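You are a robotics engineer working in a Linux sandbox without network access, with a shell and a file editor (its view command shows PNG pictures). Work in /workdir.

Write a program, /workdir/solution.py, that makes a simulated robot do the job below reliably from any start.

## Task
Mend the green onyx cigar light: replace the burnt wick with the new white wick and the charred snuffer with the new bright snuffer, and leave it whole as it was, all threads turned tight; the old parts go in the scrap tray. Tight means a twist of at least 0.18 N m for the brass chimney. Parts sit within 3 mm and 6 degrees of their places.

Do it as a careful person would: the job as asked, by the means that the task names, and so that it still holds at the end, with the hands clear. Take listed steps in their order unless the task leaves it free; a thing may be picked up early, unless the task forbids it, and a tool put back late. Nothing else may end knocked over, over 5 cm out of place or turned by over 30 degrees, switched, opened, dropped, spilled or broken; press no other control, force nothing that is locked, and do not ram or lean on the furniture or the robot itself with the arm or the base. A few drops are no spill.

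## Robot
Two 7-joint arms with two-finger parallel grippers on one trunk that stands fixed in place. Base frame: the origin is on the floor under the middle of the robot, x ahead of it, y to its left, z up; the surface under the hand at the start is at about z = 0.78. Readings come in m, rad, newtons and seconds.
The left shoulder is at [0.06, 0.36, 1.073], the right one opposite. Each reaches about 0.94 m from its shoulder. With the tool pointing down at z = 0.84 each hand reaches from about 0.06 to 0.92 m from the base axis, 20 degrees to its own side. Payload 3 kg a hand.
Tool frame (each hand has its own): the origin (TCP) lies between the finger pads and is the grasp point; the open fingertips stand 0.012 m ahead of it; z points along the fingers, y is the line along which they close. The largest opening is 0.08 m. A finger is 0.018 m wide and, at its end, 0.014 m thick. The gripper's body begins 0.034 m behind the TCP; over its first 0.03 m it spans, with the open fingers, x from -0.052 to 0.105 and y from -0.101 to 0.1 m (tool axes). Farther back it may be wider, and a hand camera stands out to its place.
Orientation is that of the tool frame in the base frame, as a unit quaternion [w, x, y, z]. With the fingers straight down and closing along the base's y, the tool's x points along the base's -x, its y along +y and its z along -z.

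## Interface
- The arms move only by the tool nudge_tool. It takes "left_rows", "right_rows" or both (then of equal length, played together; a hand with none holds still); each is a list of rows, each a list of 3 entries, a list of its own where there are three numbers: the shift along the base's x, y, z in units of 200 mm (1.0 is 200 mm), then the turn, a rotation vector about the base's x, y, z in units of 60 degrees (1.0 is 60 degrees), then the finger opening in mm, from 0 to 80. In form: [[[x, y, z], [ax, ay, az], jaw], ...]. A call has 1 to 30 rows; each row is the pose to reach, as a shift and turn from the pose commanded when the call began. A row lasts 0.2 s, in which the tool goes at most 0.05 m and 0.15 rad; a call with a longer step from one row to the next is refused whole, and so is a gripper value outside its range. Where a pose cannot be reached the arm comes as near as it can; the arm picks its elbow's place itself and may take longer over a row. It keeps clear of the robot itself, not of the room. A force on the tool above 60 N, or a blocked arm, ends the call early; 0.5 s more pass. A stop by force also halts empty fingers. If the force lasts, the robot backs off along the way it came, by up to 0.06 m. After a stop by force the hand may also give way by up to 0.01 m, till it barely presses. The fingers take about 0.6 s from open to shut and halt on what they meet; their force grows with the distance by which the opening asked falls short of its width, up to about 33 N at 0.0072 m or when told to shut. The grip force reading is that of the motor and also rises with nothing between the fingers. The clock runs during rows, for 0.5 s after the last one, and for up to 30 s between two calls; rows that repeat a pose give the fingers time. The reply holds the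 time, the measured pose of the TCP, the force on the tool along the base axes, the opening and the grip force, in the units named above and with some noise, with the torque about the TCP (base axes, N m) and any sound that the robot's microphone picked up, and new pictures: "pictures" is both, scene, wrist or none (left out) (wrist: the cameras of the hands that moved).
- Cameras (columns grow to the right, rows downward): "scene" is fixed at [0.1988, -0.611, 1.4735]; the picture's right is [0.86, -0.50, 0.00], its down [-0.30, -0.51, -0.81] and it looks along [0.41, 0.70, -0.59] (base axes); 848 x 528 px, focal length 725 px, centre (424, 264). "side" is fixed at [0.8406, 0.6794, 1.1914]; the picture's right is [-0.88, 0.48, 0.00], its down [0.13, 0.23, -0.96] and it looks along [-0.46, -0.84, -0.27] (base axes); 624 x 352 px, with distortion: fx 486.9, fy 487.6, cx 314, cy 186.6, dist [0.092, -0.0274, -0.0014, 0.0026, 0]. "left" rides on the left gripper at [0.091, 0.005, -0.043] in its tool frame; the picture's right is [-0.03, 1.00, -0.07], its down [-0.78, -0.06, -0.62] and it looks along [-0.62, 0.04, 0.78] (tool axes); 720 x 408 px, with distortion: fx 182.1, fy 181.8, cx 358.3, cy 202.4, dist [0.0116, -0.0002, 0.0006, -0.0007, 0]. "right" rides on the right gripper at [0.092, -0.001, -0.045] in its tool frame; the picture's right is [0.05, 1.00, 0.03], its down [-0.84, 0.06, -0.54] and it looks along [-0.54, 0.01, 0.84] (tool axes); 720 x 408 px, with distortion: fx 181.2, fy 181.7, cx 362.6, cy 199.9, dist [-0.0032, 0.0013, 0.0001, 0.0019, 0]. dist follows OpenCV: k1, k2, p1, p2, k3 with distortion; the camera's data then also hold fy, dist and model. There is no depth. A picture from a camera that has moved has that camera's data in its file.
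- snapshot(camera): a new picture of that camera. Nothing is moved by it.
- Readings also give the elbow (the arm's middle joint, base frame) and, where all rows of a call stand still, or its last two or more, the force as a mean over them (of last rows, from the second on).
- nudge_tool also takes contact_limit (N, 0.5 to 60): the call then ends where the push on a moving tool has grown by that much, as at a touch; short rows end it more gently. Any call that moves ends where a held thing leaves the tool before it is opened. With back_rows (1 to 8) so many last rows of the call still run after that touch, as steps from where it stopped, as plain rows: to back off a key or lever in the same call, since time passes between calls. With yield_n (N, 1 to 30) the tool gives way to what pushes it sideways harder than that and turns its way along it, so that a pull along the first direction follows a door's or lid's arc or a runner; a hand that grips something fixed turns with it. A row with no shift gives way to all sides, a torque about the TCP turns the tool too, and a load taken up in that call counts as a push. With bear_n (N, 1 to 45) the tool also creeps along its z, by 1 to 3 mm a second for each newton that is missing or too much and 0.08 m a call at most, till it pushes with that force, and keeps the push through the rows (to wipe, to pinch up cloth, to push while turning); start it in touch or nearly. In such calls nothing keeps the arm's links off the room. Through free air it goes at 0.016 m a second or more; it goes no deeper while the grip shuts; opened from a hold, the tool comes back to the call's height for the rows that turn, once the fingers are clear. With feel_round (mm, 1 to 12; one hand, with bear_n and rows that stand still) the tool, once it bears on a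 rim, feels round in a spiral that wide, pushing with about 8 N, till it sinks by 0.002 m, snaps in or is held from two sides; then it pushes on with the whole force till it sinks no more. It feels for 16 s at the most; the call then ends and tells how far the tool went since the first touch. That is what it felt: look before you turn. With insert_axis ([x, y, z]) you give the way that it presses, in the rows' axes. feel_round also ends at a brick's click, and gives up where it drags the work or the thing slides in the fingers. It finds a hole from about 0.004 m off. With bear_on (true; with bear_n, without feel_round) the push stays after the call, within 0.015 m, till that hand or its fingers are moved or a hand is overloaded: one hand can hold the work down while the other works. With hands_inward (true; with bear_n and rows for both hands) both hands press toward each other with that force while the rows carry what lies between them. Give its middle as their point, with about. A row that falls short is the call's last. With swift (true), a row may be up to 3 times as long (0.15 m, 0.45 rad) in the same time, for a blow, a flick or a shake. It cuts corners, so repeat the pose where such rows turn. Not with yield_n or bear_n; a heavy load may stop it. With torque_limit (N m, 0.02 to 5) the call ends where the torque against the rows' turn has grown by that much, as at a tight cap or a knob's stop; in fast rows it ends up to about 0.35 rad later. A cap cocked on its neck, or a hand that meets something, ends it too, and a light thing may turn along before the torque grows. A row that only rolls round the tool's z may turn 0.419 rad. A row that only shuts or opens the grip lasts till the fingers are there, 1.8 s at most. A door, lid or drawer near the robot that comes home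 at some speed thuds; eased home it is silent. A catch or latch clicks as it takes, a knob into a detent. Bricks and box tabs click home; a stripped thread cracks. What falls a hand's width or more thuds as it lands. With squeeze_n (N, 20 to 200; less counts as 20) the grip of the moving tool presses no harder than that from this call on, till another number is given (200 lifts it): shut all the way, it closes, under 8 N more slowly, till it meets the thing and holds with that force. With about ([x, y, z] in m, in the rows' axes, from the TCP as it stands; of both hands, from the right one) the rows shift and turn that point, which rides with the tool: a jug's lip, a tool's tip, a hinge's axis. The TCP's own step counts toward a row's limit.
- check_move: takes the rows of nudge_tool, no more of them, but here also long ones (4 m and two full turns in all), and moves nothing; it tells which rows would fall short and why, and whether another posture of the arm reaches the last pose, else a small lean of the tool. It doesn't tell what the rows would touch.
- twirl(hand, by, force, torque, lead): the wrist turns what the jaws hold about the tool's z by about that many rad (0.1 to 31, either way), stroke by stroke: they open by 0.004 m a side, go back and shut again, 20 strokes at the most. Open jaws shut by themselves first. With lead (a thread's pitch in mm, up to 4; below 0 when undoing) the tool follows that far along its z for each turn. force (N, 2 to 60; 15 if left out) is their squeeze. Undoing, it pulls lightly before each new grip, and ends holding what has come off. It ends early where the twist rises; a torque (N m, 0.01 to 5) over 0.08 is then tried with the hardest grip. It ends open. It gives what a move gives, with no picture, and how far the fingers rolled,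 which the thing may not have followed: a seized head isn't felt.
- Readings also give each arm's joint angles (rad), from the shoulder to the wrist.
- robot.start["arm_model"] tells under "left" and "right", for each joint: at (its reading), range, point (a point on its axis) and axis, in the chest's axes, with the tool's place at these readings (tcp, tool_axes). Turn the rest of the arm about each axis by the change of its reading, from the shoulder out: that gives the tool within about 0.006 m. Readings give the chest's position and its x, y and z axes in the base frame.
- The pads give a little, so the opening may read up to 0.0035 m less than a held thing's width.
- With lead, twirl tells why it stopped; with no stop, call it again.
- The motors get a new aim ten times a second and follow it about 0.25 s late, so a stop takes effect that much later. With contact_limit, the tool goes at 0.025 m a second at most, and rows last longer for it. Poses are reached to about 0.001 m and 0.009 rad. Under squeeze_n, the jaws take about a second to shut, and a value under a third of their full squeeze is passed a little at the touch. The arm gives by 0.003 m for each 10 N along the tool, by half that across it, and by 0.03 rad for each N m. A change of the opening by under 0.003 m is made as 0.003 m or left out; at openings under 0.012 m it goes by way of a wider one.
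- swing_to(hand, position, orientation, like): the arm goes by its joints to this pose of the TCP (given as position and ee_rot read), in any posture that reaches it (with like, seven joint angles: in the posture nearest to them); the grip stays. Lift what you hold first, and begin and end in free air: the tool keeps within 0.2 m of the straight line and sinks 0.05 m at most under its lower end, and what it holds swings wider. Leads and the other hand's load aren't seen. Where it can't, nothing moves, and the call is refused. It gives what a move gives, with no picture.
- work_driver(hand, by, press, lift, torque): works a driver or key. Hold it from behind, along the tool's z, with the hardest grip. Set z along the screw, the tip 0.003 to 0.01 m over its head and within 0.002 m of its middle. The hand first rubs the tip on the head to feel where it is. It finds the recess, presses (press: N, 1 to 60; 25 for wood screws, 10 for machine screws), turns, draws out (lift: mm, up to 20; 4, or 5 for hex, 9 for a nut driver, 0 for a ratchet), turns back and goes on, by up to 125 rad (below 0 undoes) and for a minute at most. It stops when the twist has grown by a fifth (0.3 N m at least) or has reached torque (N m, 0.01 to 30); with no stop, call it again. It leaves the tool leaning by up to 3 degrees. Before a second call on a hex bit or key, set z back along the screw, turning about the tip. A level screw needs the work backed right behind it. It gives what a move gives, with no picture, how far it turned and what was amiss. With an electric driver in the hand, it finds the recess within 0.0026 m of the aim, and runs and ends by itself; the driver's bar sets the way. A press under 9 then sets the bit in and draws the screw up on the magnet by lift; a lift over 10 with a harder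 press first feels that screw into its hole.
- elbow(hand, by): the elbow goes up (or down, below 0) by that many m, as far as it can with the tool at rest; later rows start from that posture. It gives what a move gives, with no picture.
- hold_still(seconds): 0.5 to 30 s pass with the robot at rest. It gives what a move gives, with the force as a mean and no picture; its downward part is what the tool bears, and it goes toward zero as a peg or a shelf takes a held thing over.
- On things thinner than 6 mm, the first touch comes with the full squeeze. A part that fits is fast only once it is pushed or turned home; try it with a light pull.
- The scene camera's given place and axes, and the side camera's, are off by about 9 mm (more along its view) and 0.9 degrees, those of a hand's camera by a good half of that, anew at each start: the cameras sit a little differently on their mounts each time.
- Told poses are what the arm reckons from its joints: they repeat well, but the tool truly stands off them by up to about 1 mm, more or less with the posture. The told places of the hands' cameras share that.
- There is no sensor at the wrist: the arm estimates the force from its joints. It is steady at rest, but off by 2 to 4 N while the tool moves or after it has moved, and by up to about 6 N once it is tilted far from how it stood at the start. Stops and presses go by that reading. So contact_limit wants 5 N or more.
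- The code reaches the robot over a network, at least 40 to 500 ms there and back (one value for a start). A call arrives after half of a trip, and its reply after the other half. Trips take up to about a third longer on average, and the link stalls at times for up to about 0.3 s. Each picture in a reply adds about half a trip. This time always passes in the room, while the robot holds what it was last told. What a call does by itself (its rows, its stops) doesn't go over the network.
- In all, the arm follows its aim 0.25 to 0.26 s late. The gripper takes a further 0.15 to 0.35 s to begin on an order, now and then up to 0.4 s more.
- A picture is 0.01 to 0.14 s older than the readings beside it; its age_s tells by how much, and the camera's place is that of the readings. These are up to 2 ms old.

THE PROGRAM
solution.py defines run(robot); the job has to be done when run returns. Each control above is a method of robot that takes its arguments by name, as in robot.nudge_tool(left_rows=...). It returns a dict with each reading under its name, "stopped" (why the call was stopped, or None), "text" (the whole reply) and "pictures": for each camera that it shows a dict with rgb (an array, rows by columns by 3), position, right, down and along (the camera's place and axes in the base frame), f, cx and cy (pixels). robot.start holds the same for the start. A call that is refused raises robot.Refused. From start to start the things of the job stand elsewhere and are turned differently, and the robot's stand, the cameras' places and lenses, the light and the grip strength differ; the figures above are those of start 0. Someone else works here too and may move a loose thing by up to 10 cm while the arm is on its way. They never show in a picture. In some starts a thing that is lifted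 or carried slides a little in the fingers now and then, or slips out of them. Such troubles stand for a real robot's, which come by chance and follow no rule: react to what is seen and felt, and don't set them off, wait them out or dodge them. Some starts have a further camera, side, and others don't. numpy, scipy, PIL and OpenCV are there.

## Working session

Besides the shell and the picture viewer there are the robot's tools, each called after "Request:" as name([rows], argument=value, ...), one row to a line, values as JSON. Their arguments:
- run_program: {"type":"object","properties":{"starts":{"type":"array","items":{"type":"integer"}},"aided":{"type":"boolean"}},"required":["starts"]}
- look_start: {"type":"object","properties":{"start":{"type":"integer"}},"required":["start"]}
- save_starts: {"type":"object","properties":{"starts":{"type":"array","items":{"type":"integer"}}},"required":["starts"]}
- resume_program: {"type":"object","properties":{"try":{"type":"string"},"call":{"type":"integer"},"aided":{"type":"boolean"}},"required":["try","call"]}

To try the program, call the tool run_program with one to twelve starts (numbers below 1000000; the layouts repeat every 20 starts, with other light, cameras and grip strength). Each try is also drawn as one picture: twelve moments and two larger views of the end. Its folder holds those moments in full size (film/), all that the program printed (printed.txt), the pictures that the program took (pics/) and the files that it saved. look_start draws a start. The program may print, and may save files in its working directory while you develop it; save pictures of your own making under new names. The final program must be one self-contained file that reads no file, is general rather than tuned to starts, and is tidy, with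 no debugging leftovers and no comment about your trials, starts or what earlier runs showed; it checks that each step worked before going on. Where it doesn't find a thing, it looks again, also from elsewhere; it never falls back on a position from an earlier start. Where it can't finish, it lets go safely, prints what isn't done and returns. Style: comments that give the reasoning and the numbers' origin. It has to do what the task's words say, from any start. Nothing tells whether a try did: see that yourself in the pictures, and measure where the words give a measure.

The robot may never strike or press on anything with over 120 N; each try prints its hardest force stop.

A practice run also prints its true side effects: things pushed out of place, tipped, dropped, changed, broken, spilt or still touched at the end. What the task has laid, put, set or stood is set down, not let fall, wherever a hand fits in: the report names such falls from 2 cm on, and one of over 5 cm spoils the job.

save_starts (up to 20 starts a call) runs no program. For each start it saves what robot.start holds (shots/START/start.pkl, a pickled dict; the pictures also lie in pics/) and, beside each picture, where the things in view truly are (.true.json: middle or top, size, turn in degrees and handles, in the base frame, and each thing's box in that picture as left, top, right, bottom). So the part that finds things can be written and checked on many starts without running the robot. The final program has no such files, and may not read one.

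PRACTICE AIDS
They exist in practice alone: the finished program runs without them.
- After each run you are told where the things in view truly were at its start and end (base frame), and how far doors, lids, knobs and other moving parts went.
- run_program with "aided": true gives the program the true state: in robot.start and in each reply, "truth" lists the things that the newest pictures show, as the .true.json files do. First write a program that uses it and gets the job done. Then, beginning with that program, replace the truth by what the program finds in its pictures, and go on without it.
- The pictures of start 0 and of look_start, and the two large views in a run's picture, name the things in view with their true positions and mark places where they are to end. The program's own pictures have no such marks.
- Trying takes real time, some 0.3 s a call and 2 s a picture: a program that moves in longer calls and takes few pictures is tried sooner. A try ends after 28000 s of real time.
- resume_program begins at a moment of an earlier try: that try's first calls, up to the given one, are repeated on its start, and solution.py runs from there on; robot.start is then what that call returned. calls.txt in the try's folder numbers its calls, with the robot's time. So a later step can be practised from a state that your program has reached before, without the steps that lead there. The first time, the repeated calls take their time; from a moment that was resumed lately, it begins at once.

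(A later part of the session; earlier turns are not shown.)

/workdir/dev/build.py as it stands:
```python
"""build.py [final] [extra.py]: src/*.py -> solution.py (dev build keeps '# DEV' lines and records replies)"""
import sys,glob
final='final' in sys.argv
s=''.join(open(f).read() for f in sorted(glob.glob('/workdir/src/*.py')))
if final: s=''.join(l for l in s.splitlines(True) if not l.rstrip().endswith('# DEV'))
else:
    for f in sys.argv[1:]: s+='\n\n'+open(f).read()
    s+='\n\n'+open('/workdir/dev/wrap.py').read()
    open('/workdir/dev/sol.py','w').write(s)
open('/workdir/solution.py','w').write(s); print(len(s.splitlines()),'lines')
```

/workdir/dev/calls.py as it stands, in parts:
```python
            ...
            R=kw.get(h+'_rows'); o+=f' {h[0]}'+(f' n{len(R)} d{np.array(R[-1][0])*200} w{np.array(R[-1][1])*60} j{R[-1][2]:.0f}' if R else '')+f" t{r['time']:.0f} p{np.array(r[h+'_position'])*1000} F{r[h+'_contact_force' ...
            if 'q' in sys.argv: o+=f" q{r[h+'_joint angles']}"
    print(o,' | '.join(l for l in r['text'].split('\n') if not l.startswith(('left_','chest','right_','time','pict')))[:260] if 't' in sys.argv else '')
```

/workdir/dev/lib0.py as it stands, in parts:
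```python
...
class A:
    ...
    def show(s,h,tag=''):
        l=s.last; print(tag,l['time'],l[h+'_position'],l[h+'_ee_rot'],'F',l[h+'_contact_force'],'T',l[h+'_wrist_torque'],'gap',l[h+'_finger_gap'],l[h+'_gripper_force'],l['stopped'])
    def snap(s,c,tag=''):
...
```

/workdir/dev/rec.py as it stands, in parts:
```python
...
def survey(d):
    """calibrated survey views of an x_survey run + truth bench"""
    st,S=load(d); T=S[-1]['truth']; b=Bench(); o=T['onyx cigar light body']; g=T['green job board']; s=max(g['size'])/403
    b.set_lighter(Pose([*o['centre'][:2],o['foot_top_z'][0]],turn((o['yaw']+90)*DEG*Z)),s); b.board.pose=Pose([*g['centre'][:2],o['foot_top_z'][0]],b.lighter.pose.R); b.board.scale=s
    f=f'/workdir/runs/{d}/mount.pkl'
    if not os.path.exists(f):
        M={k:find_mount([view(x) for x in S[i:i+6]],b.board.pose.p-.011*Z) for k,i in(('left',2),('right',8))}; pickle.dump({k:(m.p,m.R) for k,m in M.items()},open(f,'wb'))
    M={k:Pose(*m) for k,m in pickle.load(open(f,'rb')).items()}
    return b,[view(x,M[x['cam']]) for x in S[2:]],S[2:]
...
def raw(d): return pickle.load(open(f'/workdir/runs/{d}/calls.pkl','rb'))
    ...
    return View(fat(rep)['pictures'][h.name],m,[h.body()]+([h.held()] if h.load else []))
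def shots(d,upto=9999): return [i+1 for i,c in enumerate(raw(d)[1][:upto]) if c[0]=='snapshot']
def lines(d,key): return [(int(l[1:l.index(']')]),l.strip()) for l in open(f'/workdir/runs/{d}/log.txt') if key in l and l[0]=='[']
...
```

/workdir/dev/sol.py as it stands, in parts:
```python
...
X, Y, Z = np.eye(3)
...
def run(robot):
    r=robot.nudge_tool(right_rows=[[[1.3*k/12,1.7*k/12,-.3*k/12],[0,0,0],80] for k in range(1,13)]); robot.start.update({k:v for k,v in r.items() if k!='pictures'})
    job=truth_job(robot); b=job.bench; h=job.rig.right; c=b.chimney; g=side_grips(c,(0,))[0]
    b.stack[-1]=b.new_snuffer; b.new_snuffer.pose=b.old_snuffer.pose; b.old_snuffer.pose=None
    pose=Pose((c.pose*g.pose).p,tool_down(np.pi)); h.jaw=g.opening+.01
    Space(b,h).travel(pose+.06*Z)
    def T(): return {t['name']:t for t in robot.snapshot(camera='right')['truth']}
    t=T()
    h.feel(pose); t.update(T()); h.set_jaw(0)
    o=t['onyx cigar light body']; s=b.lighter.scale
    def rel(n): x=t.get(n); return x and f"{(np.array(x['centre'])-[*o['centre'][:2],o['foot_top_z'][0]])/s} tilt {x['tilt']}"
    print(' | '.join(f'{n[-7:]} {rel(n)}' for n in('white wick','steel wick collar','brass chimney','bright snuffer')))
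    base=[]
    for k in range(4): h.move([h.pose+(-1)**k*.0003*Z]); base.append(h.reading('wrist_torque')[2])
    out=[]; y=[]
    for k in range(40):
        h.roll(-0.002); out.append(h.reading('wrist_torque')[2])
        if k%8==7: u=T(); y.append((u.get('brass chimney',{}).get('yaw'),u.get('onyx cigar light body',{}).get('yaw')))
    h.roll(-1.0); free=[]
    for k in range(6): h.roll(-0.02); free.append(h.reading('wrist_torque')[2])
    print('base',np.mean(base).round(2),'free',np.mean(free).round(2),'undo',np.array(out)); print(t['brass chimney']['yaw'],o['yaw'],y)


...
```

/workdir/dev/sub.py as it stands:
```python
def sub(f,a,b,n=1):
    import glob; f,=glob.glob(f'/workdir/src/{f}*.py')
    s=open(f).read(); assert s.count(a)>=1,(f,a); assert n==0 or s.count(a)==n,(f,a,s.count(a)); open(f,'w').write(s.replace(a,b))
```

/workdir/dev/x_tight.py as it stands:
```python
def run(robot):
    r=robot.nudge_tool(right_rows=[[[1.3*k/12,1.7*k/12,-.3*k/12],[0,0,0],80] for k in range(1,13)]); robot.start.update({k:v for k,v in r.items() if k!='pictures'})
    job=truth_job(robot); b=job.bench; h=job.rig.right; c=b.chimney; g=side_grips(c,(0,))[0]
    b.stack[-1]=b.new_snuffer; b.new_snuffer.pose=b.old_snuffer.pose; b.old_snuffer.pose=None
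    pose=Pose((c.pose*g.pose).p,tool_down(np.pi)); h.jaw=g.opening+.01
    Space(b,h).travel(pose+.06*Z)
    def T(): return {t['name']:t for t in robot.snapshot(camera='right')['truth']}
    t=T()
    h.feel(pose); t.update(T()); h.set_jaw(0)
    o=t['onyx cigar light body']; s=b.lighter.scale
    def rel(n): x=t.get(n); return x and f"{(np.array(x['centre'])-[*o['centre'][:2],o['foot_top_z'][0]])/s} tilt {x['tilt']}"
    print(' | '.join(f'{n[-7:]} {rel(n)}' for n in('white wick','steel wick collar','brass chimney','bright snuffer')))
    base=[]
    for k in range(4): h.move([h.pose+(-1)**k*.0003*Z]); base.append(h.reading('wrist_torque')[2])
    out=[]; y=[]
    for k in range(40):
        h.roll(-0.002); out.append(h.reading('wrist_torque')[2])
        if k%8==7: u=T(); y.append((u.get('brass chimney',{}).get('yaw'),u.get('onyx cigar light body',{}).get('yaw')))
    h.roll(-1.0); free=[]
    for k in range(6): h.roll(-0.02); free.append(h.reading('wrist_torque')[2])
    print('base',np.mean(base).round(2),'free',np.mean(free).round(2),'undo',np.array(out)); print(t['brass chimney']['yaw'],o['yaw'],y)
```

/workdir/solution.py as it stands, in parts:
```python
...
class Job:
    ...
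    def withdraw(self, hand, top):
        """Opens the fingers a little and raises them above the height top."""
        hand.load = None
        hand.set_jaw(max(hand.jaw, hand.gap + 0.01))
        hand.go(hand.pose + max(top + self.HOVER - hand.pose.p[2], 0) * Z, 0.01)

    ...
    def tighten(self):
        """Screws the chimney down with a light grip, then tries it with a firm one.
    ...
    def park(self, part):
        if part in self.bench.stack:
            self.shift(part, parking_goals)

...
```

```bash
cd /workdir; cat > /tmp/a.py <<'E'
from rec import *
import glob
for d in sorted(glob.glob('runs/03[6789]_*')):
    d=d[5:]
    for c,l in lines(d,'] tight'):
        first,calls=raw(d); h='right' if 'right_rows' in calls[c-1][1] else 'left'
        tq=np.array([calls[k][2][h+'_wrist_torque'][2] for k in range(c-6,c+2)]); q=np.array([calls[k][2][h+'_joint angles'][6] for k in range(c-4,c)])
        print(d[1:].replace('start',''),c,tq-tq[[0,1,2,6,7]].mean(),np.diff(q).round(3),len([1 for k,_ in lines(d,'] stroke') if k<c]))
E
dev/py /tmp/a.py; dev/lg 039_start44 0 | grep  "\] stroke"
```

```text
36_10 209 [-0.08 -0.02 -0.02  0.    0.05  0.04  0.02  0.08] [0. 0. 0.] 5
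36_14 251 [ 0.01  0.    0.09  0.   -0.02 -0.06 -0.02 -0.09] [0.06 0.   0.01] 5
36_15 206 [-0.01 -0.01  0.06  0.    0.    0.08  0.1  -0.15] [0.02 0.01 0.01] 5
36_16 234 [ 0.09  0.01  0.08  0.08  0.03 -0.1  -0.03 -0.13] [0.   0.01 0.01] 5
36_19 211 [-0.08  0.02  0.03  0.02  0.05  0.04  0.08 -0.05] [0.02 0.01 0.01] 5
36_7 220 [-0.02 -0.01  0.04 -0.02 -0.02 -0.05 -0.02  0.02] [0.01 0.01 0.01] 5
37_11 279 [-0.01 -0.04  0.03 -0.04 -0.05 -0.07 -0.01  0.05] [0.06 0.01 0.01] 5
37_13 239 [ 0.1  -0.03 -0.04 -0.01  0.04  0.06  0.03 -0.05] [0.   0.01 0.  ] 5
37_14 232 [-0.01  0.01  0.    0.09 -0.03 -0.02  0.03 -0.04] [0.06 0.01 0.01] 5
37_16 216 [-0.   -0.05  0.1  -0.    0.01 -0.    0.05 -0.1 ] [0.01 0.   0.01] 5
37_17 254 [ 0.05  0.05  0.01 -0.07 -0.07 -0.04 -0.02 -0.07] [0.01 0.01 0.01] 6
37_18 236 [ 0.09 -0.01  0.03  0.02  0.12 -0.09  0.01 -0.12] [0.01 0.01 0.01] 5
37_3 238 [ 0.01  0.06  0.05 -0.07 -0.07 -0.07 -0.05 -0.05] [0.24 0.   0.  ] 5
37_4 231 [-0.08 -0.1  -0.07 -0.22 -0.04 -0.    0.07  0.2 ] [0.02 0.01 0.01] 5
37_8 222 [ 0.03  0.   -0.03  0.01 -0.02 -0.04  0.02 -0.04] [0.1  0.02 0.01] 5
38_21 294 [-0.03  0.01 -0.02 -0.01 -0.01 -0.01  0.06 -0.03] [0.01 0.01 0.01] 5
38_23 301 [-0.06 -0.02  0.02 -0.02 -0.02 -0.02  0.03  0.02] [0.05 0.01 0.01] 5
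38_25 310 [-0.04  0.07  0.07  0.16 -0.07 -0.19 -0.07 -0.02] [0.01 0.02 0.02] 5
38_32 310 [-0.08  0.08  0.03  0.09  0.1   0.09  0.04 -0.09] [0. 0. 0.] 5
38_40 518 [-0.01  0.01  0.02 -0.04  0.01 -0.01  0.01 -0.03] [0.   0.01 0.01] 5
38_6 415 [ 0.08  0.03  0.05 -0.07 -0.08 -0.12 -0.03 -0.14] [0.22 0.   0.01] 5
39_40 292 [-0.05  0.06  0.08  0.   -0.04  0.03  0.05 -0.14] [0.07 0.01 0.01] 5
39_44 227 [-0.08  0.   -0.01 -0.03  0.04 -0.01 -0.01  0.09] [0. 0. 0.] 5
39_47 318 [ 0.03  0.    0.01  0.01  0.02  0.01  0.05 -0.1 ] [0.   0.01 0.01] 6
39_49 332 [ 0.07 -0.02 -0.03 -0.07 -0.02 -0.03 -0.06  0.05] [0.01 0.   0.  ] 5
[200] stroke [0.1 0.4 -0.5] -0.11
[205] stroke [1.6 -0.3 -0.1] -0.03
[210] stroke [2.2 -1.9 -0.3] -0.03
[215] stroke [0.6 0.5 0. ] -0.10
[220] stroke [0.1 0.2 -0.7] 0.27
```

```bash
cd /workdir; cat > /tmp/a.py <<'E'
from rec import *
import glob
for d in sorted(glob.glob('runs/03[456789]_*')):
    d=d[5:]
    for c,l in lines(d,'] tight')[:1]:
        first,calls=raw(d); Y=[]
        for n,kw,rep in calls[c:]:
            T={t['name']:t for t in rep.get('truth') or []} if n=='snapshot' else {}
            if 'brass chimney' in T and 'onyx cigar light body' in T: Y.append(int(T['brass chimney']['yaw']-T['onyx cigar light body']['yaw'])%360)
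        ins=[l.split('snuffer')[1] for k,l in lines(d,'] insert bright')]
        print(d[1:].replace('start',''),[k for k,_ in itertools.groupby(Y)],[k for k,_ in lines(d,'] felt') if k>c],ins)
E
dev/py /tmp/a.py | sed 's/  */ /g'; grep -B3 "\] felt" runs/03[456789]*/log.txt | grep -E "insert|felt" | sed 's/  */ /g' | cut -c6-120
```

```text
34_1 [309, 310] [] [' [0.42 0.29 1.8 ] [ 0.6 -1.3 -0.6]']
34_2 [261] [] [' [ 0.27 -0.09 1.56] [ 3.5 -1.2 -0.6]']
34_5 [306] [] [' [-0.08 0.03 1.52] [ 0.8 -2.1 1.3]']
35_12 [104] [] [' [0.31 0.38 2.22] [-1.3 0.7 0.9]']
35_16 [245] [] [' [ 0.45 -0.73 1.97] [ 3.6 -0.2 1.1]']
35_9 [292] [] [' [0.01 0.16 1.31] [0.2 0.9 0.9]']
36_10 [250, 249] [] [' [0.01 0.19 1.09] [ 1.2 -1. -0.2]']
36_14 [354, 355] [] [' [ 0.27 -0.06 0.6 ] [-0.3 0.8 -0.3]']
36_15 [92] [226] [' [-0.1 0.04 4.85] [ 1.5 -1.8 2.2]']
36_16 [260] [] []
36_19 [204, 205] [234] [' [0.43 0.33 4.81] [-0.8 -1.4 -0.4]']
36_7 [198] [242] [' [0.18 0.11 3.99] [-1. 0.9 -1.4]']
37_11 [50] [] [' [-0.09 0.18 2.34] [-0.1 0. 0.6]']
37_13 [124] [] [' [-0.22 0.18 1.67] [ 0.5 0.8 -1.4]']
37_14 [357] [] [' [0.33 0.06 0.96] [-0.5 0.8 -0.7]']
37_16 [257] [] [' [-0.01 0.15 1.11] [ 3.9 -0.8 2.7]']
37_17 [2] [276] [' [0.28 0.29 4.38] [ 0.6 0.9 -0.7]']
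37_18 [128, 127] [] [' [ 0.19 -0.38 1.27] [-1.5 -0.6 -0.1]']
37_3 [211] [] [' [0.49 0.11 1.46] [-1. 0.4 1.8]']
37_4 [272] [] [' [-0.23 -0.1 1.47] [-0.7 1.1 0.4]']
37_8 [162] [] [' [0.43 0.23 0.97] [-1.7 0.6 0.9]']
38_21 [263] [] [' [-0.34 0.35 0.72] [-3.9 2.2 2.3]']
38_23 [225] [] [' [0.34 0.26 1.11] [1.2 0.2 2.5]']
38_25 [87] [] [' [ 0.45 -0.34 1.39] [ 0.8 -1.8 0. ]']
38_32 [118] [] [' [-0.04 0.16 2.18] [2.1 4.5 3.8]']
38_40 [69, 70] [633] [' [ 2.54 0.13 16.06] [ 3.3 -1.3 1.4]']
38_6 [284] [] [' [-0.05 -0.24 1.22] [-1.8 1.5 1.7]']
39_40 [80] [] [' [0.5 0.21 1.28] [ 0.7 0.8 -0.4]']
39_44 [261, 260] [] [' [-0.26 -0.14 1.68] [ 1.7 -1.3 0.6]']
39_47 [21] [] [' [0.6 0.09 1.79] [-1.1 1.3 1.8]']
39_49 [200] [] [' [0.19 0.61 1.43] [ 0.7 1. -0.3]']
034_start2/log.txt-[158] insert white wick [ 0.62 -0.55 9.24] [ 2.8 -2.4 0.6]
034_start2/log.txt:[159] felt [-0.78 -2.55 0.24]
035_start12/log.txt-[128] insert white wick [-0.31 0.36 10.19] [-1.4 0.1 0.7]
035_start12/log.txt:[129] felt [-0.11 -0.94 0.09]
035_start14/log.txt-[163] insert white wick [ 0. -0.37 7.15] [ 0.1 2.3 -1.4]
035_start14/log.txt:[164] felt [ 1.2 -0.57 -1.15]
035_start16/log.txt-[129] insert white wick [-0.56 -0.15 7.6 ] [-1.2 1.7 2.4]
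035_start16/log.txt:[130] felt [-1.86 -1.25 -1.3 ]
036_start15/log.txt-[225] insert bright snuffer [-0.1 0.04 4.85] [ 1.5 -1.8 2.2]
036_start15/log.txt:[226] felt [-0.5 -0.16 0.15]
036_start16/log.txt-[174] insert collar [-0.2 0.53 9.61] [0. 1.1 1.6]
036_start16/log.txt:[175] felt [-1.9 -2.27 -0.79]
036_start19/log.txt-[233] insert bright snuffer [0.43 0.33 4.81] [-0.8 -1.4 -0.4]
036_start19/log.txt:[234] felt [-4.57 -2.87 3.01]
036_start7/log.txt-[139] insert white wick [-0.34 -0.29 2.16] [ 0. -1.7 -1. ]
036_start7/log.txt:[140] felt [-0.44 -2.89 1.66]
036_start7/log.txt-[241] insert bright snuffer [0.18 0.11 3.99] [-1. 0.9 -1.4]
036_start7/log.txt:[242] felt [-0.22 0.41 -0.51]
037_start17/log.txt-[275] insert bright snuffer [0.28 0.29 4.38] [ 0.6 0.9 -0.7]
037_start17/log.txt:[276] felt [ 0.68 -0.71 1.28]
037_start18/log.txt-[156] insert white wick [-0.05 -0.25 8.19] [ 0.3 -0.4 -2.2]
037_start18/log.txt:[157] felt [-0.85 -2.45 -0.61]
038_start25/log.txt-[206] insert white wick [0.47 0.44 8.87] [ 1.8 -3.4 -0.1]
038_start25/log.txt:[207] felt [-0.23 -1.06 -0.63]
038_start40/log.txt-[632] insert bright snuffer [ 2.54 0.13 16.06] [ 3.3 -1.3 1.4]
038_start40/log.txt:[633] felt [ 2.24 1.13 16.06]
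039_start44/log.txt-[147] insert white wick [0.27 0.34 9.63] [-0.4 -1.7 -1.7]
039_start44/log.txt:[148] felt [-0.03 -1.56 -0.47]
```

```bash
cd /workdir; tail -3 solution.py | cut -c1-120; python3 dev/build.py final; diff solution.py dev/final_v1.py && echo "same as v1"; sed -n '/def mount/,/def review/p' src/70_job.py; ls runs | tail -5
```

```text
    finally:
        log('cpu',_time.process_time()-t)
        open('log.txt','w').write('\n'.join(_LOG)+'\n'); pickle.dump((r.first,_CALLS),open('calls.pkl','wb'))
2116 lines
same as v1
    def mount(self, part):
        bench = self.bench
        if not bench.sits(part, home=False):
            self.park(part)
            if not self.eyes.lighter_views:
                self.eyes.inspect(part)
            seat = bench.seated(part); log("absent", part.name, [round(match(fit([seat.at(seat.pose + r * Z)], self.eyes.lighter_views, bench.things(part), 0.002, 0.002, (0.05, 0.05, 0)), self.eyes.lighter_views, bench.things(part)), 2) for r in (0, .004, .008)])  # DEV
            self.rig.sounds = ""
            self.insert(self.take(part, seat_goals), part)
        if part is bench.chimney:
            self.tighten()
        if part is bench.new_snuffer and "snap" not in self.rig.sounds:
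            self.press(part)
        self.eyes.look_at_seat(part)
        if not bench.sits(part):
            raise Trouble(f"the {part.name} does not sit right")
        if part is bench.new_snuffer and "snap" not in self.rig.sounds:
            raise Trouble("the snuffer did not snap home")

    def review(self, part):
041_start69
042_start69
043_start64
044_start64
045_start64
```

```bash
cd /workdir; cat > /tmp/b.py <<'E'
from sub import sub
sub('70','''        self.pulls = 0
''','''        self.pulls = 0          # how often a snuffer has been pulled at
        self.tight = False      # whether the chimney has been left alone since it was tightened
''')
sub('70','''        self.pulls += 1
''','''        self.pulls, self.tight = self.pulls + 1, False
''')
sub('70','''                    self.withdraw(hand, chimney.top)
                    return
''','''                    self.withdraw(hand, chimney.top)
                    self.tight = True
                    return
''')
sub('70','''            self.park(part)
            if not self.eyes.lighter_views:
''','''            self.park(part)
            if bench.chimney in bench.stack and not self.tight:
                self.tighten()
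            if not self.eyes.lighter_views:
''')
E
dev/py /tmp/b.py; python3 dev/build.py; python3 dev/build.py final; python3 dev/lint.py; awk 'length>100' solution.py; cp solution.py dev/final_v2.py
```

```text
2195 lines
2120 lines
unused []
undefined ['new_trouble', 'refusal']
edges {'eye'}
blank runs [] False []
```

Request:
run_program(starts=[70,71,72,73,74,75,76,77,78,79])

```text
start 70: the program ran to its end; ended at 602 s after 270 calls; force stops 0; side effects: none; picture: runs/046_start70/film.png
truly, at the start (base frame, m): white wick middle [0.672, -0.331, 0.707], turned -160.0 degrees; brass chimney middle [0.66, -0.15, 0.772], turned -98.0 degrees; bright snuffer middle [0.538, -0.187, 0.716], turned 83.0 degrees; charred snuffer middle [0.66, -0.15, 0.799], turned -98.0 degrees; scrap top [0.644, -0.026, 0.704], turned 86.0 degrees; scrap tray middle [0.644, -0.026, 0.708], turned 86.0 degrees; onyx cigar light body middle [0.66, -0.15, 0.738], turned -98.0 degrees; green job board middle [0.618, -0.143, 0.711], turned -98.0 degrees; cotton swab middle [0.791, -0.477, 0.764], turned 137.0 degrees; cotton swab middle [0.782, -0.509, 0.764], turned 137.0 degrees; cotton swab middle [0.821, -0.466, 0.764], turned 137.0 degrees; small screwdriver middle [0.836, -0.44, 0.75], turned -23.0 degrees
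truly, at the end (base frame, m): white wick middle [0.66, -0.149, 0.757], turned 26.0 degrees; brass chimney middle [0.66, -0.149, 0.772], turned 139.0 degrees; bright snuffer middle [0.66, -0.149, 0.799], turned -105.0 degrees; burnt wick middle [0.663, -0.024, 0.71], turned -98.0 degrees; charred snuffer middle [0.623, -0.024, 0.719], turned -109.0 degrees; scrap top [0.644, -0.026, 0.704], turned 86.0 degrees
truly, parts that move: swab tin lid turns from 0 (shut) to 102 (open) degrees: -0 at the start, -0 to -0 on the way, -0 at the end

start 71: the program ran to its end; ended at 516 s after 268 calls; force stops 0; side effects: none; picture: runs/046_start71/film.png
truly, at the start (base frame, m): white wick middle [0.624, -0.22, 0.831], turned 123.0 degrees; brass chimney middle [0.531, -0.028, 0.899], turned -86.0 degrees; bright snuffer middle [0.586, -0.168, 0.83], turned -20.0 degrees; charred snuffer middle [0.531, -0.028, 0.932], turned -86.0 degrees; scrap top [0.482, 0.095, 0.816], turned 105.0 degrees; scrap tray middle [0.482, 0.095, 0.822], turned 105.0 degrees; onyx cigar light body middle [0.531, -0.028, 0.857], turned -86.0 degrees; cotton swab middle [0.639, -0.378, 0.88], turned 102.0 degrees; cotton swab middle [0.611, -0.401, 0.88], turned 102.0 degrees; yellow polishing cloth middle [0.718, 0.088, 0.801], its own corners [[0.609, 0.182, 0.801], [0.622, -0.015, 0.801], [0.82, -0.004, 0.801], [0.807, 0.193, 0.801]], 100% lying open; cotton swab middle [0.674, -0.388, 0.88], turned 102.0 degrees; green job board middle [0.479, -0.032, 0.825], turned -86.0 degrees; small screwdriver middle [0.703, -0.373, 0.865], turned -58.0 degrees; wooden tool block middle [0.656, -0.383, 0.82], turned -78.0 degrees; toothbrush middle [0.725, -0.257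, 0.809], turned 10.0 degrees
truly, at the end (base frame, m): white wick middle [0.531, -0.027, 0.881], turned 82.0 degrees; brass chimney middle [0.531, -0.028, 0.899], turned -77.0 degrees; bright snuffer middle [0.531, -0.028, 0.931], turned -31.0 degrees; burnt wick middle [0.514, 0.1, 0.824], turned 14.0 degrees; charred snuffer middle [0.458, 0.088, 0.834], turned -106.0 degrees; scrap top [0.482, 0.095, 0.816], turned 105.0 degrees; cotton swab middle [0.611, -0.401, 0.88], turned 102.0 degrees; cotton swab middle [0.639, -0.378, 0.88], turned 102.0 degrees; cotton swab middle [0.674, -0.388, 0.88], turned 102.0 degrees; small screwdriver middle [0.703, -0.373, 0.865], turned -58.0 degrees; wooden tool block middle [0.656, -0.383, 0.82], turned -78.0 degrees
truly, parts that move: swab tin lid turns from 0 (shut) to 102 (open) degrees: -0 at the start, -0 to -0 on the way, -0 at the end

start 72: the program ran to its end; ended at 612 s after 299 calls; force stops 0; side effects: none; picture: runs/046_start72/film.png
truly, at the start (base frame, m): white wick middle [0.517, -0.222, 0.81], turned -162.0 degrees; brass chimney middle [0.664, -0.053, 0.886], turned -97.0 degrees; bright snuffer middle [0.558, -0.305, 0.802], turned 109.0 degrees; charred snuffer middle [0.664, -0.053, 0.917], turned -97.0 degrees; scrap top [0.657, 0.066, 0.806], turned 104.0 degrees; scrap tray middle [0.657, 0.066, 0.811], turned 104.0 degrees; onyx cigar light body middle [0.664, -0.053, 0.846], turned -97.0 degrees; green job board middle [0.614, -0.047, 0.814], turned -97.0 degrees; cotton swab middle [0.69, -0.44, 0.869], turned 88.0 degrees; cotton swab middle [0.722, -0.426, 0.869], turned 88.0 degrees; yellow polishing cloth middle [0.854, 0.042, 0.791], its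 own corners [[0.762, 0.15, 0.791], [0.746, -0.044, 0.791], [0.941, -0.062, 0.792], [0.957, 0.132, 0.791]], 100% lying open; cotton swab middle [0.753, -0.443, 0.869], turned 88.0 degrees; small screwdriver middle [0.784, -0.436, 0.855], turned -72.0 degrees; wooden tool block middle [0.737, -0.434, 0.81], turned -92.0 degrees
truly, at the end (base frame, m): white wick middle [0.663, -0.053, 0.868], turned 34.0 degrees; brass chimney middle [0.663, -0.053, 0.886], turned 50.0 degrees; bright snuffer middle [0.663, -0.053, 0.917], turned -41.0 degrees; burnt wick middle [0.68, 0.068, 0.813], turned -125.0 degrees; charred snuffer middle [0.632, 0.06, 0.824], turned -91.0 degrees; scrap top [0.657, 0.066, 0.806], turned 104.0 degrees; cotton swab middle [0.69, -0.44, 0.869], turned 88.0 degrees
truly, parts that move: swab tin lid turns from 0 (shut) to 102 (open) degrees: -0 at the start, -0 to -0 on the way, -0 at the end

start 73: the program ran to its end; ended at 616 s after 287 calls; force stops 0; side effects: none; picture: runs/046_start73/film.png
truly, at the start (base frame, m): white wick middle [0.477, -0.248, 0.72], turned -91.0 degrees; brass chimney middle [0.604, -0.189, 0.786], turned -93.0 degrees; bright snuffer middle [0.521, -0.228, 0.729], turned -17.0 degrees; charred snuffer middle [0.604, -0.189, 0.814], turned -93.0 degrees; scrap top [0.596, -0.087, 0.717], turned 77.0 degrees; cotton swab middle [0.668, -0.499, 0.78], turned 126.0 degrees; cotton swab middle [0.653, -0.529, 0.78], turned 126.0 degrees; cotton swab middle [0.702, -0.493, 0.78], turned 126.0 degrees; small screwdriver middle [0.722, -0.469, 0.765], turned -34.0 degrees; wooden tool block middle [0.685, -0.496, 0.722], turned -54.0 degrees; toothbrush middle [0.737, -0.402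, 0.71], turned 15.0 degrees; onyx cigar light body middle [0.604, -0.189, 0.751], turned -93.0 degrees; green job board middle [0.561, -0.187, 0.724], turned -93.0 degrees; scrap tray middle [0.596, -0.087, 0.721], turned 77.0 degrees; glass spirit pot middle [0.839, -0.486, 0.716], turned -96.0 degrees
truly, at the end (base frame, m): white wick middle [0.605, -0.189, 0.771], turned 52.0 degrees; brass chimney middle [0.605, -0.189, 0.786], turned 35.0 degrees; bright snuffer middle [0.605, -0.189, 0.814], turned -6.0 degrees; burnt wick middle [0.615, -0.094, 0.723], turned -54.0 degrees; charred snuffer middle [0.577, -0.082, 0.732], turned -73.0 degrees; scrap top [0.596, -0.087, 0.717], turned 77.0 degrees
truly, parts that move: swab tin lid turns from 0 (shut) to 102 (open) degrees: -0 at the start, -0 to -0 on the way, -0 at the end
Trouble with the chimney: the part left the fingers.

start 74: the program ran to its end; ended at 726 s after 287 calls; force stops 0; side effects: none; picture: runs/046_start74/film.png
truly, at the start (base frame, m): white wick middle [0.646, -0.005, 0.75], turned -97.0 degrees; brass chimney middle [0.663, 0.121, 0.819], turned -87.0 degrees; bright snuffer middle [0.565, -0.056, 0.759], turned -124.0 degrees; charred snuffer middle [0.663, 0.121, 0.848], turned -87.0 degrees; scrap top [0.643, 0.225, 0.747], turned -81.0 degrees; cotton swab middle [0.754, -0.178, 0.811], turned 79.0 degrees; cotton swab middle [0.788, -0.169, 0.811], turned 79.0 degrees; cotton swab middle [0.816, -0.19, 0.811], turned 79.0 degrees; small screwdriver middle [0.848, -0.188, 0.796], turned -81.0 degrees; wooden tool block middle [0.802, -0.18, 0.752], turned -101.0 degrees; toothbrush middle [0.842, -0.048, 0.741], turned 16.0 degrees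; onyx cigar light body middle [0.663, 0.121, 0.782], turned -87.0 degrees; green job board middle [0.617, 0.119, 0.754], turned -87.0 degrees; glass spirit pot middle [0.972, -0.11, 0.748], turned -116.0 degrees; scrap tray middle [0.643, 0.225, 0.751], turned -81.0 degrees; sooty swab middle [1.044, -0.159, 0.734], turned -89.0 degrees
truly, at the end (base frame, m): white wick middle [0.662, 0.12, 0.803], turned -166.0 degrees; brass chimney middle [0.662, 0.12, 0.819], turned -42.0 degrees; bright snuffer middle [0.662, 0.12, 0.848], turned -132.0 degrees; burnt wick middle [0.668, 0.231, 0.753], turned 150.0 degrees; charred snuffer middle [0.62, 0.22, 0.763], turned -141.0 degrees; scrap top [0.643, 0.225, 0.747], turned -81.0 degrees
truly, parts that move: swab tin lid turns from 0 (shut) to 102 (open) degrees: -0 at the start, -0 to -0 on the way, -0 at the end

start 75: the program ran to its end; ended at 653 s after 294 calls; force stops 0; side effects: none; picture: runs/046_start75/film.png
truly, at the start (base frame, m): white wick middle [0.612, -0.256, 0.802], turned -25.0 degrees; brass chimney middle [0.565, -0.079, 0.876], turned -85.0 degrees; bright snuffer middle [0.545, -0.213, 0.811], turned -126.0 degrees; charred snuffer middle [0.565, -0.079, 0.907], turned -85.0 degrees; scrap top [0.531, 0.046, 0.798], turned -68.0 degrees; cotton swab middle [0.673, -0.422, 0.862], turned 85.0 degrees; cotton swab middle [0.705, -0.409, 0.862], turned 85.0 degrees; cotton swab middle [0.735, -0.428, 0.862], turned 85.0 degrees; small screwdriver middle [0.768, -0.423, 0.847], turned -75.0 degrees; wooden tool block middle [0.72, -0.418, 0.802], turned -95.0 degrees; scrap tray middle [0.531, 0.046, 0.803], turned -68.0 degrees; toothbrush middle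 [0.751, -0.307, 0.791], turned 4.0 degrees; onyx cigar light body middle [0.565, -0.079, 0.836], turned -85.0 degrees; green job board middle [0.516, -0.084, 0.806], turned -85.0 degrees; yellow polishing cloth middle [0.742, 0.055, 0.783], its own corners [[0.637, 0.15, 0.783], [0.646, -0.045, 0.783], [0.841, -0.037, 0.784], [0.833, 0.157, 0.783]], 100% lying open; glass spirit pot middle [0.897, -0.354, 0.798], turned -81.0 degrees
truly, at the end (base frame, m): white wick middle [0.565, -0.08, 0.858], turned -96.0 degrees; brass chimney middle [0.565, -0.079, 0.876], turned -57.0 degrees; bright snuffer middle [0.565, -0.079, 0.906], turned -150.0 degrees; burnt wick middle [0.556, 0.052, 0.805], turned -18.0 degrees; charred snuffer middle [0.509, 0.038, 0.815], turned -68.0 degrees; scrap top [0.532, 0.046, 0.798], turned -68.0 degrees; cotton swab middle [0.673, -0.422, 0.862], turned 85.0 degrees; cotton swab middle [0.705, -0.409, 0.862], turned 85.0 degrees
truly, parts that move: swab tin lid turns from 0 (shut) to 102 (open) degrees: -0 at the start, -0 to -0 on the way, -0 at the end
Trouble with the white wick: the white wick is not where it was.

start 76: the program ran to its end; ended at 624 s after 258 calls; force stops 0; side effects: none; picture: runs/046_start76/film.png
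truly, at the start (base frame, m): white wick middle [0.598, -0.155, 0.764], turned -34.0 degrees; brass chimney middle [0.607, -0.084, 0.838], turned -90.0 degrees; bright snuffer middle [0.546, -0.326, 0.757], turned 34.0 degrees; charred snuffer middle [0.607, -0.084, 0.869], turned -90.0 degrees; scrap top [0.586, 0.063, 0.761], turned -98.0 degrees; cotton swab middle [0.652, -0.386, 0.818], turned 105.0 degrees; cotton swab middle [0.627, -0.408, 0.818], turned 105.0 degrees; scrap tray middle [0.586, 0.063, 0.766], turned -98.0 degrees; cotton swab middle [0.683, -0.392, 0.818], turned 105.0 degrees; small screwdriver middle [0.71, -0.378, 0.805], turned -55.0 degrees; yellow polishing cloth middle [0.79, 0.014, 0.746], its own corners [[0.701, 0.113, 0.746], [0.691, -0.07, 0.746], [0.874, -0.08, 0.746], [0.884, 0.102, 0.746]], 100% lying open; onyx cigar light body middle [0.607, -0.084, 0.799], turned -90.0 degrees; wooden tool block middle [0.668, -0.389, 0.763], turned -75.0 degrees; green job board middle [0.558, -0.084, 0.768], turned -90.0 degrees; toothbrush middle [0.761, -0.302, 0.754], turned 19.0 degrees; felt polishing block middle [0.851, -0.132, 0.77], turned 99.0 degrees
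truly, at the end (base frame, m): white wick middle [0.607, -0.084, 0.821], turned 42.0 degrees; brass chimney middle [0.607, -0.084, 0.838], turned 128.0 degrees; bright snuffer middle [0.607, -0.084, 0.869], turned 3.0 degrees; burnt wick middle [0.556, 0.07, 0.768], turned 172.0 degrees; charred snuffer middle [0.611, 0.059, 0.778], turned -98.0 degrees; scrap top [0.587, 0.063, 0.761], turned -98.0 degrees; cotton swab middle [0.627, -0.408, 0.818], turned 105.0 degrees; cotton swab middle [0.652, -0.386, 0.818], turned 105.0 degrees
truly, parts that move: swab tin lid turns from 0 (shut) to 102 (open) degrees: -0 at the start, -0 to -0 on the way, -0 at the end

start 77: the program ran to its end; ended at 546 s after 273 calls; force stops 0; side effects: none; picture: runs/046_start77/film.png
truly, at the start (base frame, m): white wick middle [0.405, -0.17, 0.745], turned -10.0 degrees; brass chimney middle [0.528, -0.102, 0.813], turned -95.0 degrees; bright snuffer middle [0.62, -0.049, 0.744], turned 70.0 degrees; charred snuffer middle [0.528, -0.102, 0.841], turned -95.0 degrees; scrap top [0.523, 0.025, 0.742], turned -7.0 degrees; cotton swab middle [0.612, -0.4, 0.807], turned 119.0 degrees; cotton swab middle [0.592, -0.43, 0.807], turned 119.0 degrees; cotton swab middle [0.648, -0.398, 0.807], turned 119.0 degrees; small screwdriver middle [0.671, -0.376, 0.793], turned -41.0 degrees; scrap tray middle [0.523, 0.025, 0.746], turned -7.0 degrees; yellow polishing cloth middle [0.719, 0.008, 0.728], its own corners [[0.626, 0.101, 0.729], [0.625, -0.079, 0.728], [0.806, -0.081, 0.729], [0.808, 0.099, 0.728]], 100% lying open; wooden tool block middle [0.63, -0.399, 0.747], turned -61.0 degrees; onyx cigar light body middle [0.528, -0.102, 0.777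], turned -95.0 degrees; toothbrush middle [0.713, -0.297, 0.736], turned 10.0 degrees; green job board middle [0.483, -0.098, 0.749], turned -95.0 degrees; swab tin lid middle [0.897, 0.01, 0.748], turned to -0.0 degrees (shut 0.0, open 102.0)
truly, at the end (base frame, m): white wick middle [0.527, -0.103, 0.797], turned 163.0 degrees; brass chimney middle [0.527, -0.102, 0.813], turned -98.0 degrees; bright snuffer middle [0.527, -0.102, 0.841], turned 64.0 degrees; burnt wick middle [0.525, 0.002, 0.748], turned 69.0 degrees; charred snuffer middle [0.527, 0.046, 0.757], turned -97.0 degrees; scrap top [0.523, 0.025, 0.742], turned -7.0 degrees; cotton swab middle [0.592, -0.43, 0.807], turned 119.0 degrees; cotton swab middle [0.612, -0.4, 0.807], turned 119.0 degrees; cotton swab middle [0.648, -0.398, 0.807], turned 119.0 degrees
truly, parts that move: swab tin lid turns from 0 (shut) to 102 (open) degrees: -0 at the start, -0 to -0 on the way, -0 at the end

start 78: the program ran to its end; ended at 14 s after 12 calls; force stops 0; side effects: none; picture: runs/046_start78/film.png
truly, at the start (base frame, m): white wick middle [0.361, -0.171, 0.749], turned 126.0 degrees; brass chimney middle [0.518, -0.077, 0.802], turned -97.0 degrees; bright snuffer middle [0.534, -0.2, 0.737], turned -20.0 degrees; charred snuffer middle [0.518, -0.077, 0.833], turned -97.0 degrees; scrap top [0.493, 0.081, 0.724], turned 81.0 degrees; cotton swab middle [0.603, -0.384, 0.784], turned 108.0 degrees; cotton swab middle [0.579, -0.408, 0.784], turned 108.0 degrees; cotton swab middle [0.636, -0.389, 0.784], turned 108.0 degrees; small screwdriver middle [0.662, -0.372, 0.77], turned -52.0 degrees; wooden tool block middle [0.619, -0.386, 0.727], turned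 -72.0 degrees; scrap tray middle [0.493, 0.081, 0.729], turned 81.0 degrees; toothbrush middle [0.691, -0.291, 0.715], turned -51.0 degrees; glass spirit pot middle [0.788, -0.388, 0.721], turned -87.0 degrees; onyx cigar light body middle [0.518, -0.077, 0.762], turned -97.0 degrees; yellow polishing cloth middle [0.698, 0.019, 0.709], its own corners [[0.613, 0.117, 0.709], [0.6, -0.06, 0.709], [0.778, -0.074, 0.709], [0.791, 0.103, 0.709]], 100% lying open; sooty swab middle [0.822, -0.429, 0.71], turned -100.0 degrees
truly, at the end (base frame, m): white wick middle [0.361, -0.171, 0.749], turned 126.0 degrees; brass chimney middle [0.518, -0.077, 0.802], turned -97.0 degrees; bright snuffer middle [0.534, -0.2, 0.737], turned -20.0 degrees; charred snuffer middle [0.518, -0.077, 0.833], turned -97.0 degrees; scrap top [0.493, 0.081, 0.724], turned 81.0 degrees; cotton swab middle [0.603, -0.384, 0.784], turned 108.0 degrees; cotton swab middle [0.579, -0.408, 0.784], turned 108.0 degrees; scrap tray middle [0.493, 0.081, 0.729], turned 81.0 degrees; onyx cigar light body middle [0.518, -0.077, 0.762], turned -97.0 degrees; cotton swab middle [0.636, -0.389, 0.784], turned 108.0 degrees; green job board middle [0.469, -0.071, 0.732], turned -97.0 degrees; small screwdriver middle [0.662, -0.372, 0.77], turned -52.0 degrees; wooden tool block middle [0.619, -0.386, 0.727], turned -72.0 degrees; toothbrush middle [0.691, -0.291, 0.715], turned -51.0 degrees
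Stopped, as the board was not found. Not done: scrap the charred snuffer, park the chimney, park the collar, scrap the burnt wick, mount the white wick, mount the collar, mount the chimney, mount the bright snuffer, review the charred snuffer, review the burnt wick

start 79: the program ran to its end; ended at 611 s after 266 calls; force stops 0; side effects: none; picture: runs/046_start79/film.png
truly, at the start (base frame, m): white wick middle [0.438, -0.05, 0.838], turned -105.0 degrees; brass chimney middle [0.615, 0.067, 0.903], turned -87.0 degrees; bright snuffer middle [0.49, 0.031, 0.838], turned 27.0 degrees; charred snuffer middle [0.615, 0.067, 0.934], turned -87.0 degrees; scrap top [0.561, 0.204, 0.824], turned 112.0 degrees; cotton swab middle [0.754, -0.31, 0.896], turned 112.0 degrees; cotton swab middle [0.78, -0.28, 0.896], turned 112.0 degrees; cotton swab middle [0.818, -0.283, 0.896], turned 112.0 degrees; small screwdriver middle [0.847, -0.262, 0.88], turned -48.0 degrees; toothbrush middle [0.763, -0.192, 0.817], turned 29.0 degrees; scrap tray middle [0.561, 0.204, 0.829], turned 112.0 degrees; wooden tool block middle [0.799, -0.282, 0.83], turned -68.0 degrees; onyx cigar light body middle [0.615, 0.067, 0.863], turned -87.0 degrees; green job board middle [0.566, 0.064, 0.832], turned -87.0 degrees; yellow polishing cloth middle [0.781, 0.205, 0.809], its own corners [[0.666, 0.294, 0.81], [0.69, 0.096, 0.81], [0.89, 0.119, 0.81], [0.866, 0.317, 0.81]], 100% lying open; glass spirit pot middle [0.95, -0.214, 0.826], turned -53.0 degrees
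truly, at the end (base frame, m): white wick middle [0.615, 0.067, 0.886], turned -103.0 degrees; brass chimney middle [0.615, 0.066, 0.903], turned 146.0 degrees; bright snuffer middle [0.615, 0.066, 0.934], turned 15.0 degrees; burnt wick middle [0.585, 0.217, 0.831], turned 161.0 degrees; charred snuffer middle [0.538, 0.194, 0.842], turned -98.0 degrees; scrap top [0.561, 0.204, 0.824], turned 112.0 degrees; scrap tray middle [0.561, 0.204, 0.829], turned 112.0 degrees
truly, parts that move: swab tin lid turns from 0 (shut) to 102 (open) degrees: -0 at the start, -0 to -0 on the way, -0 at the end
```

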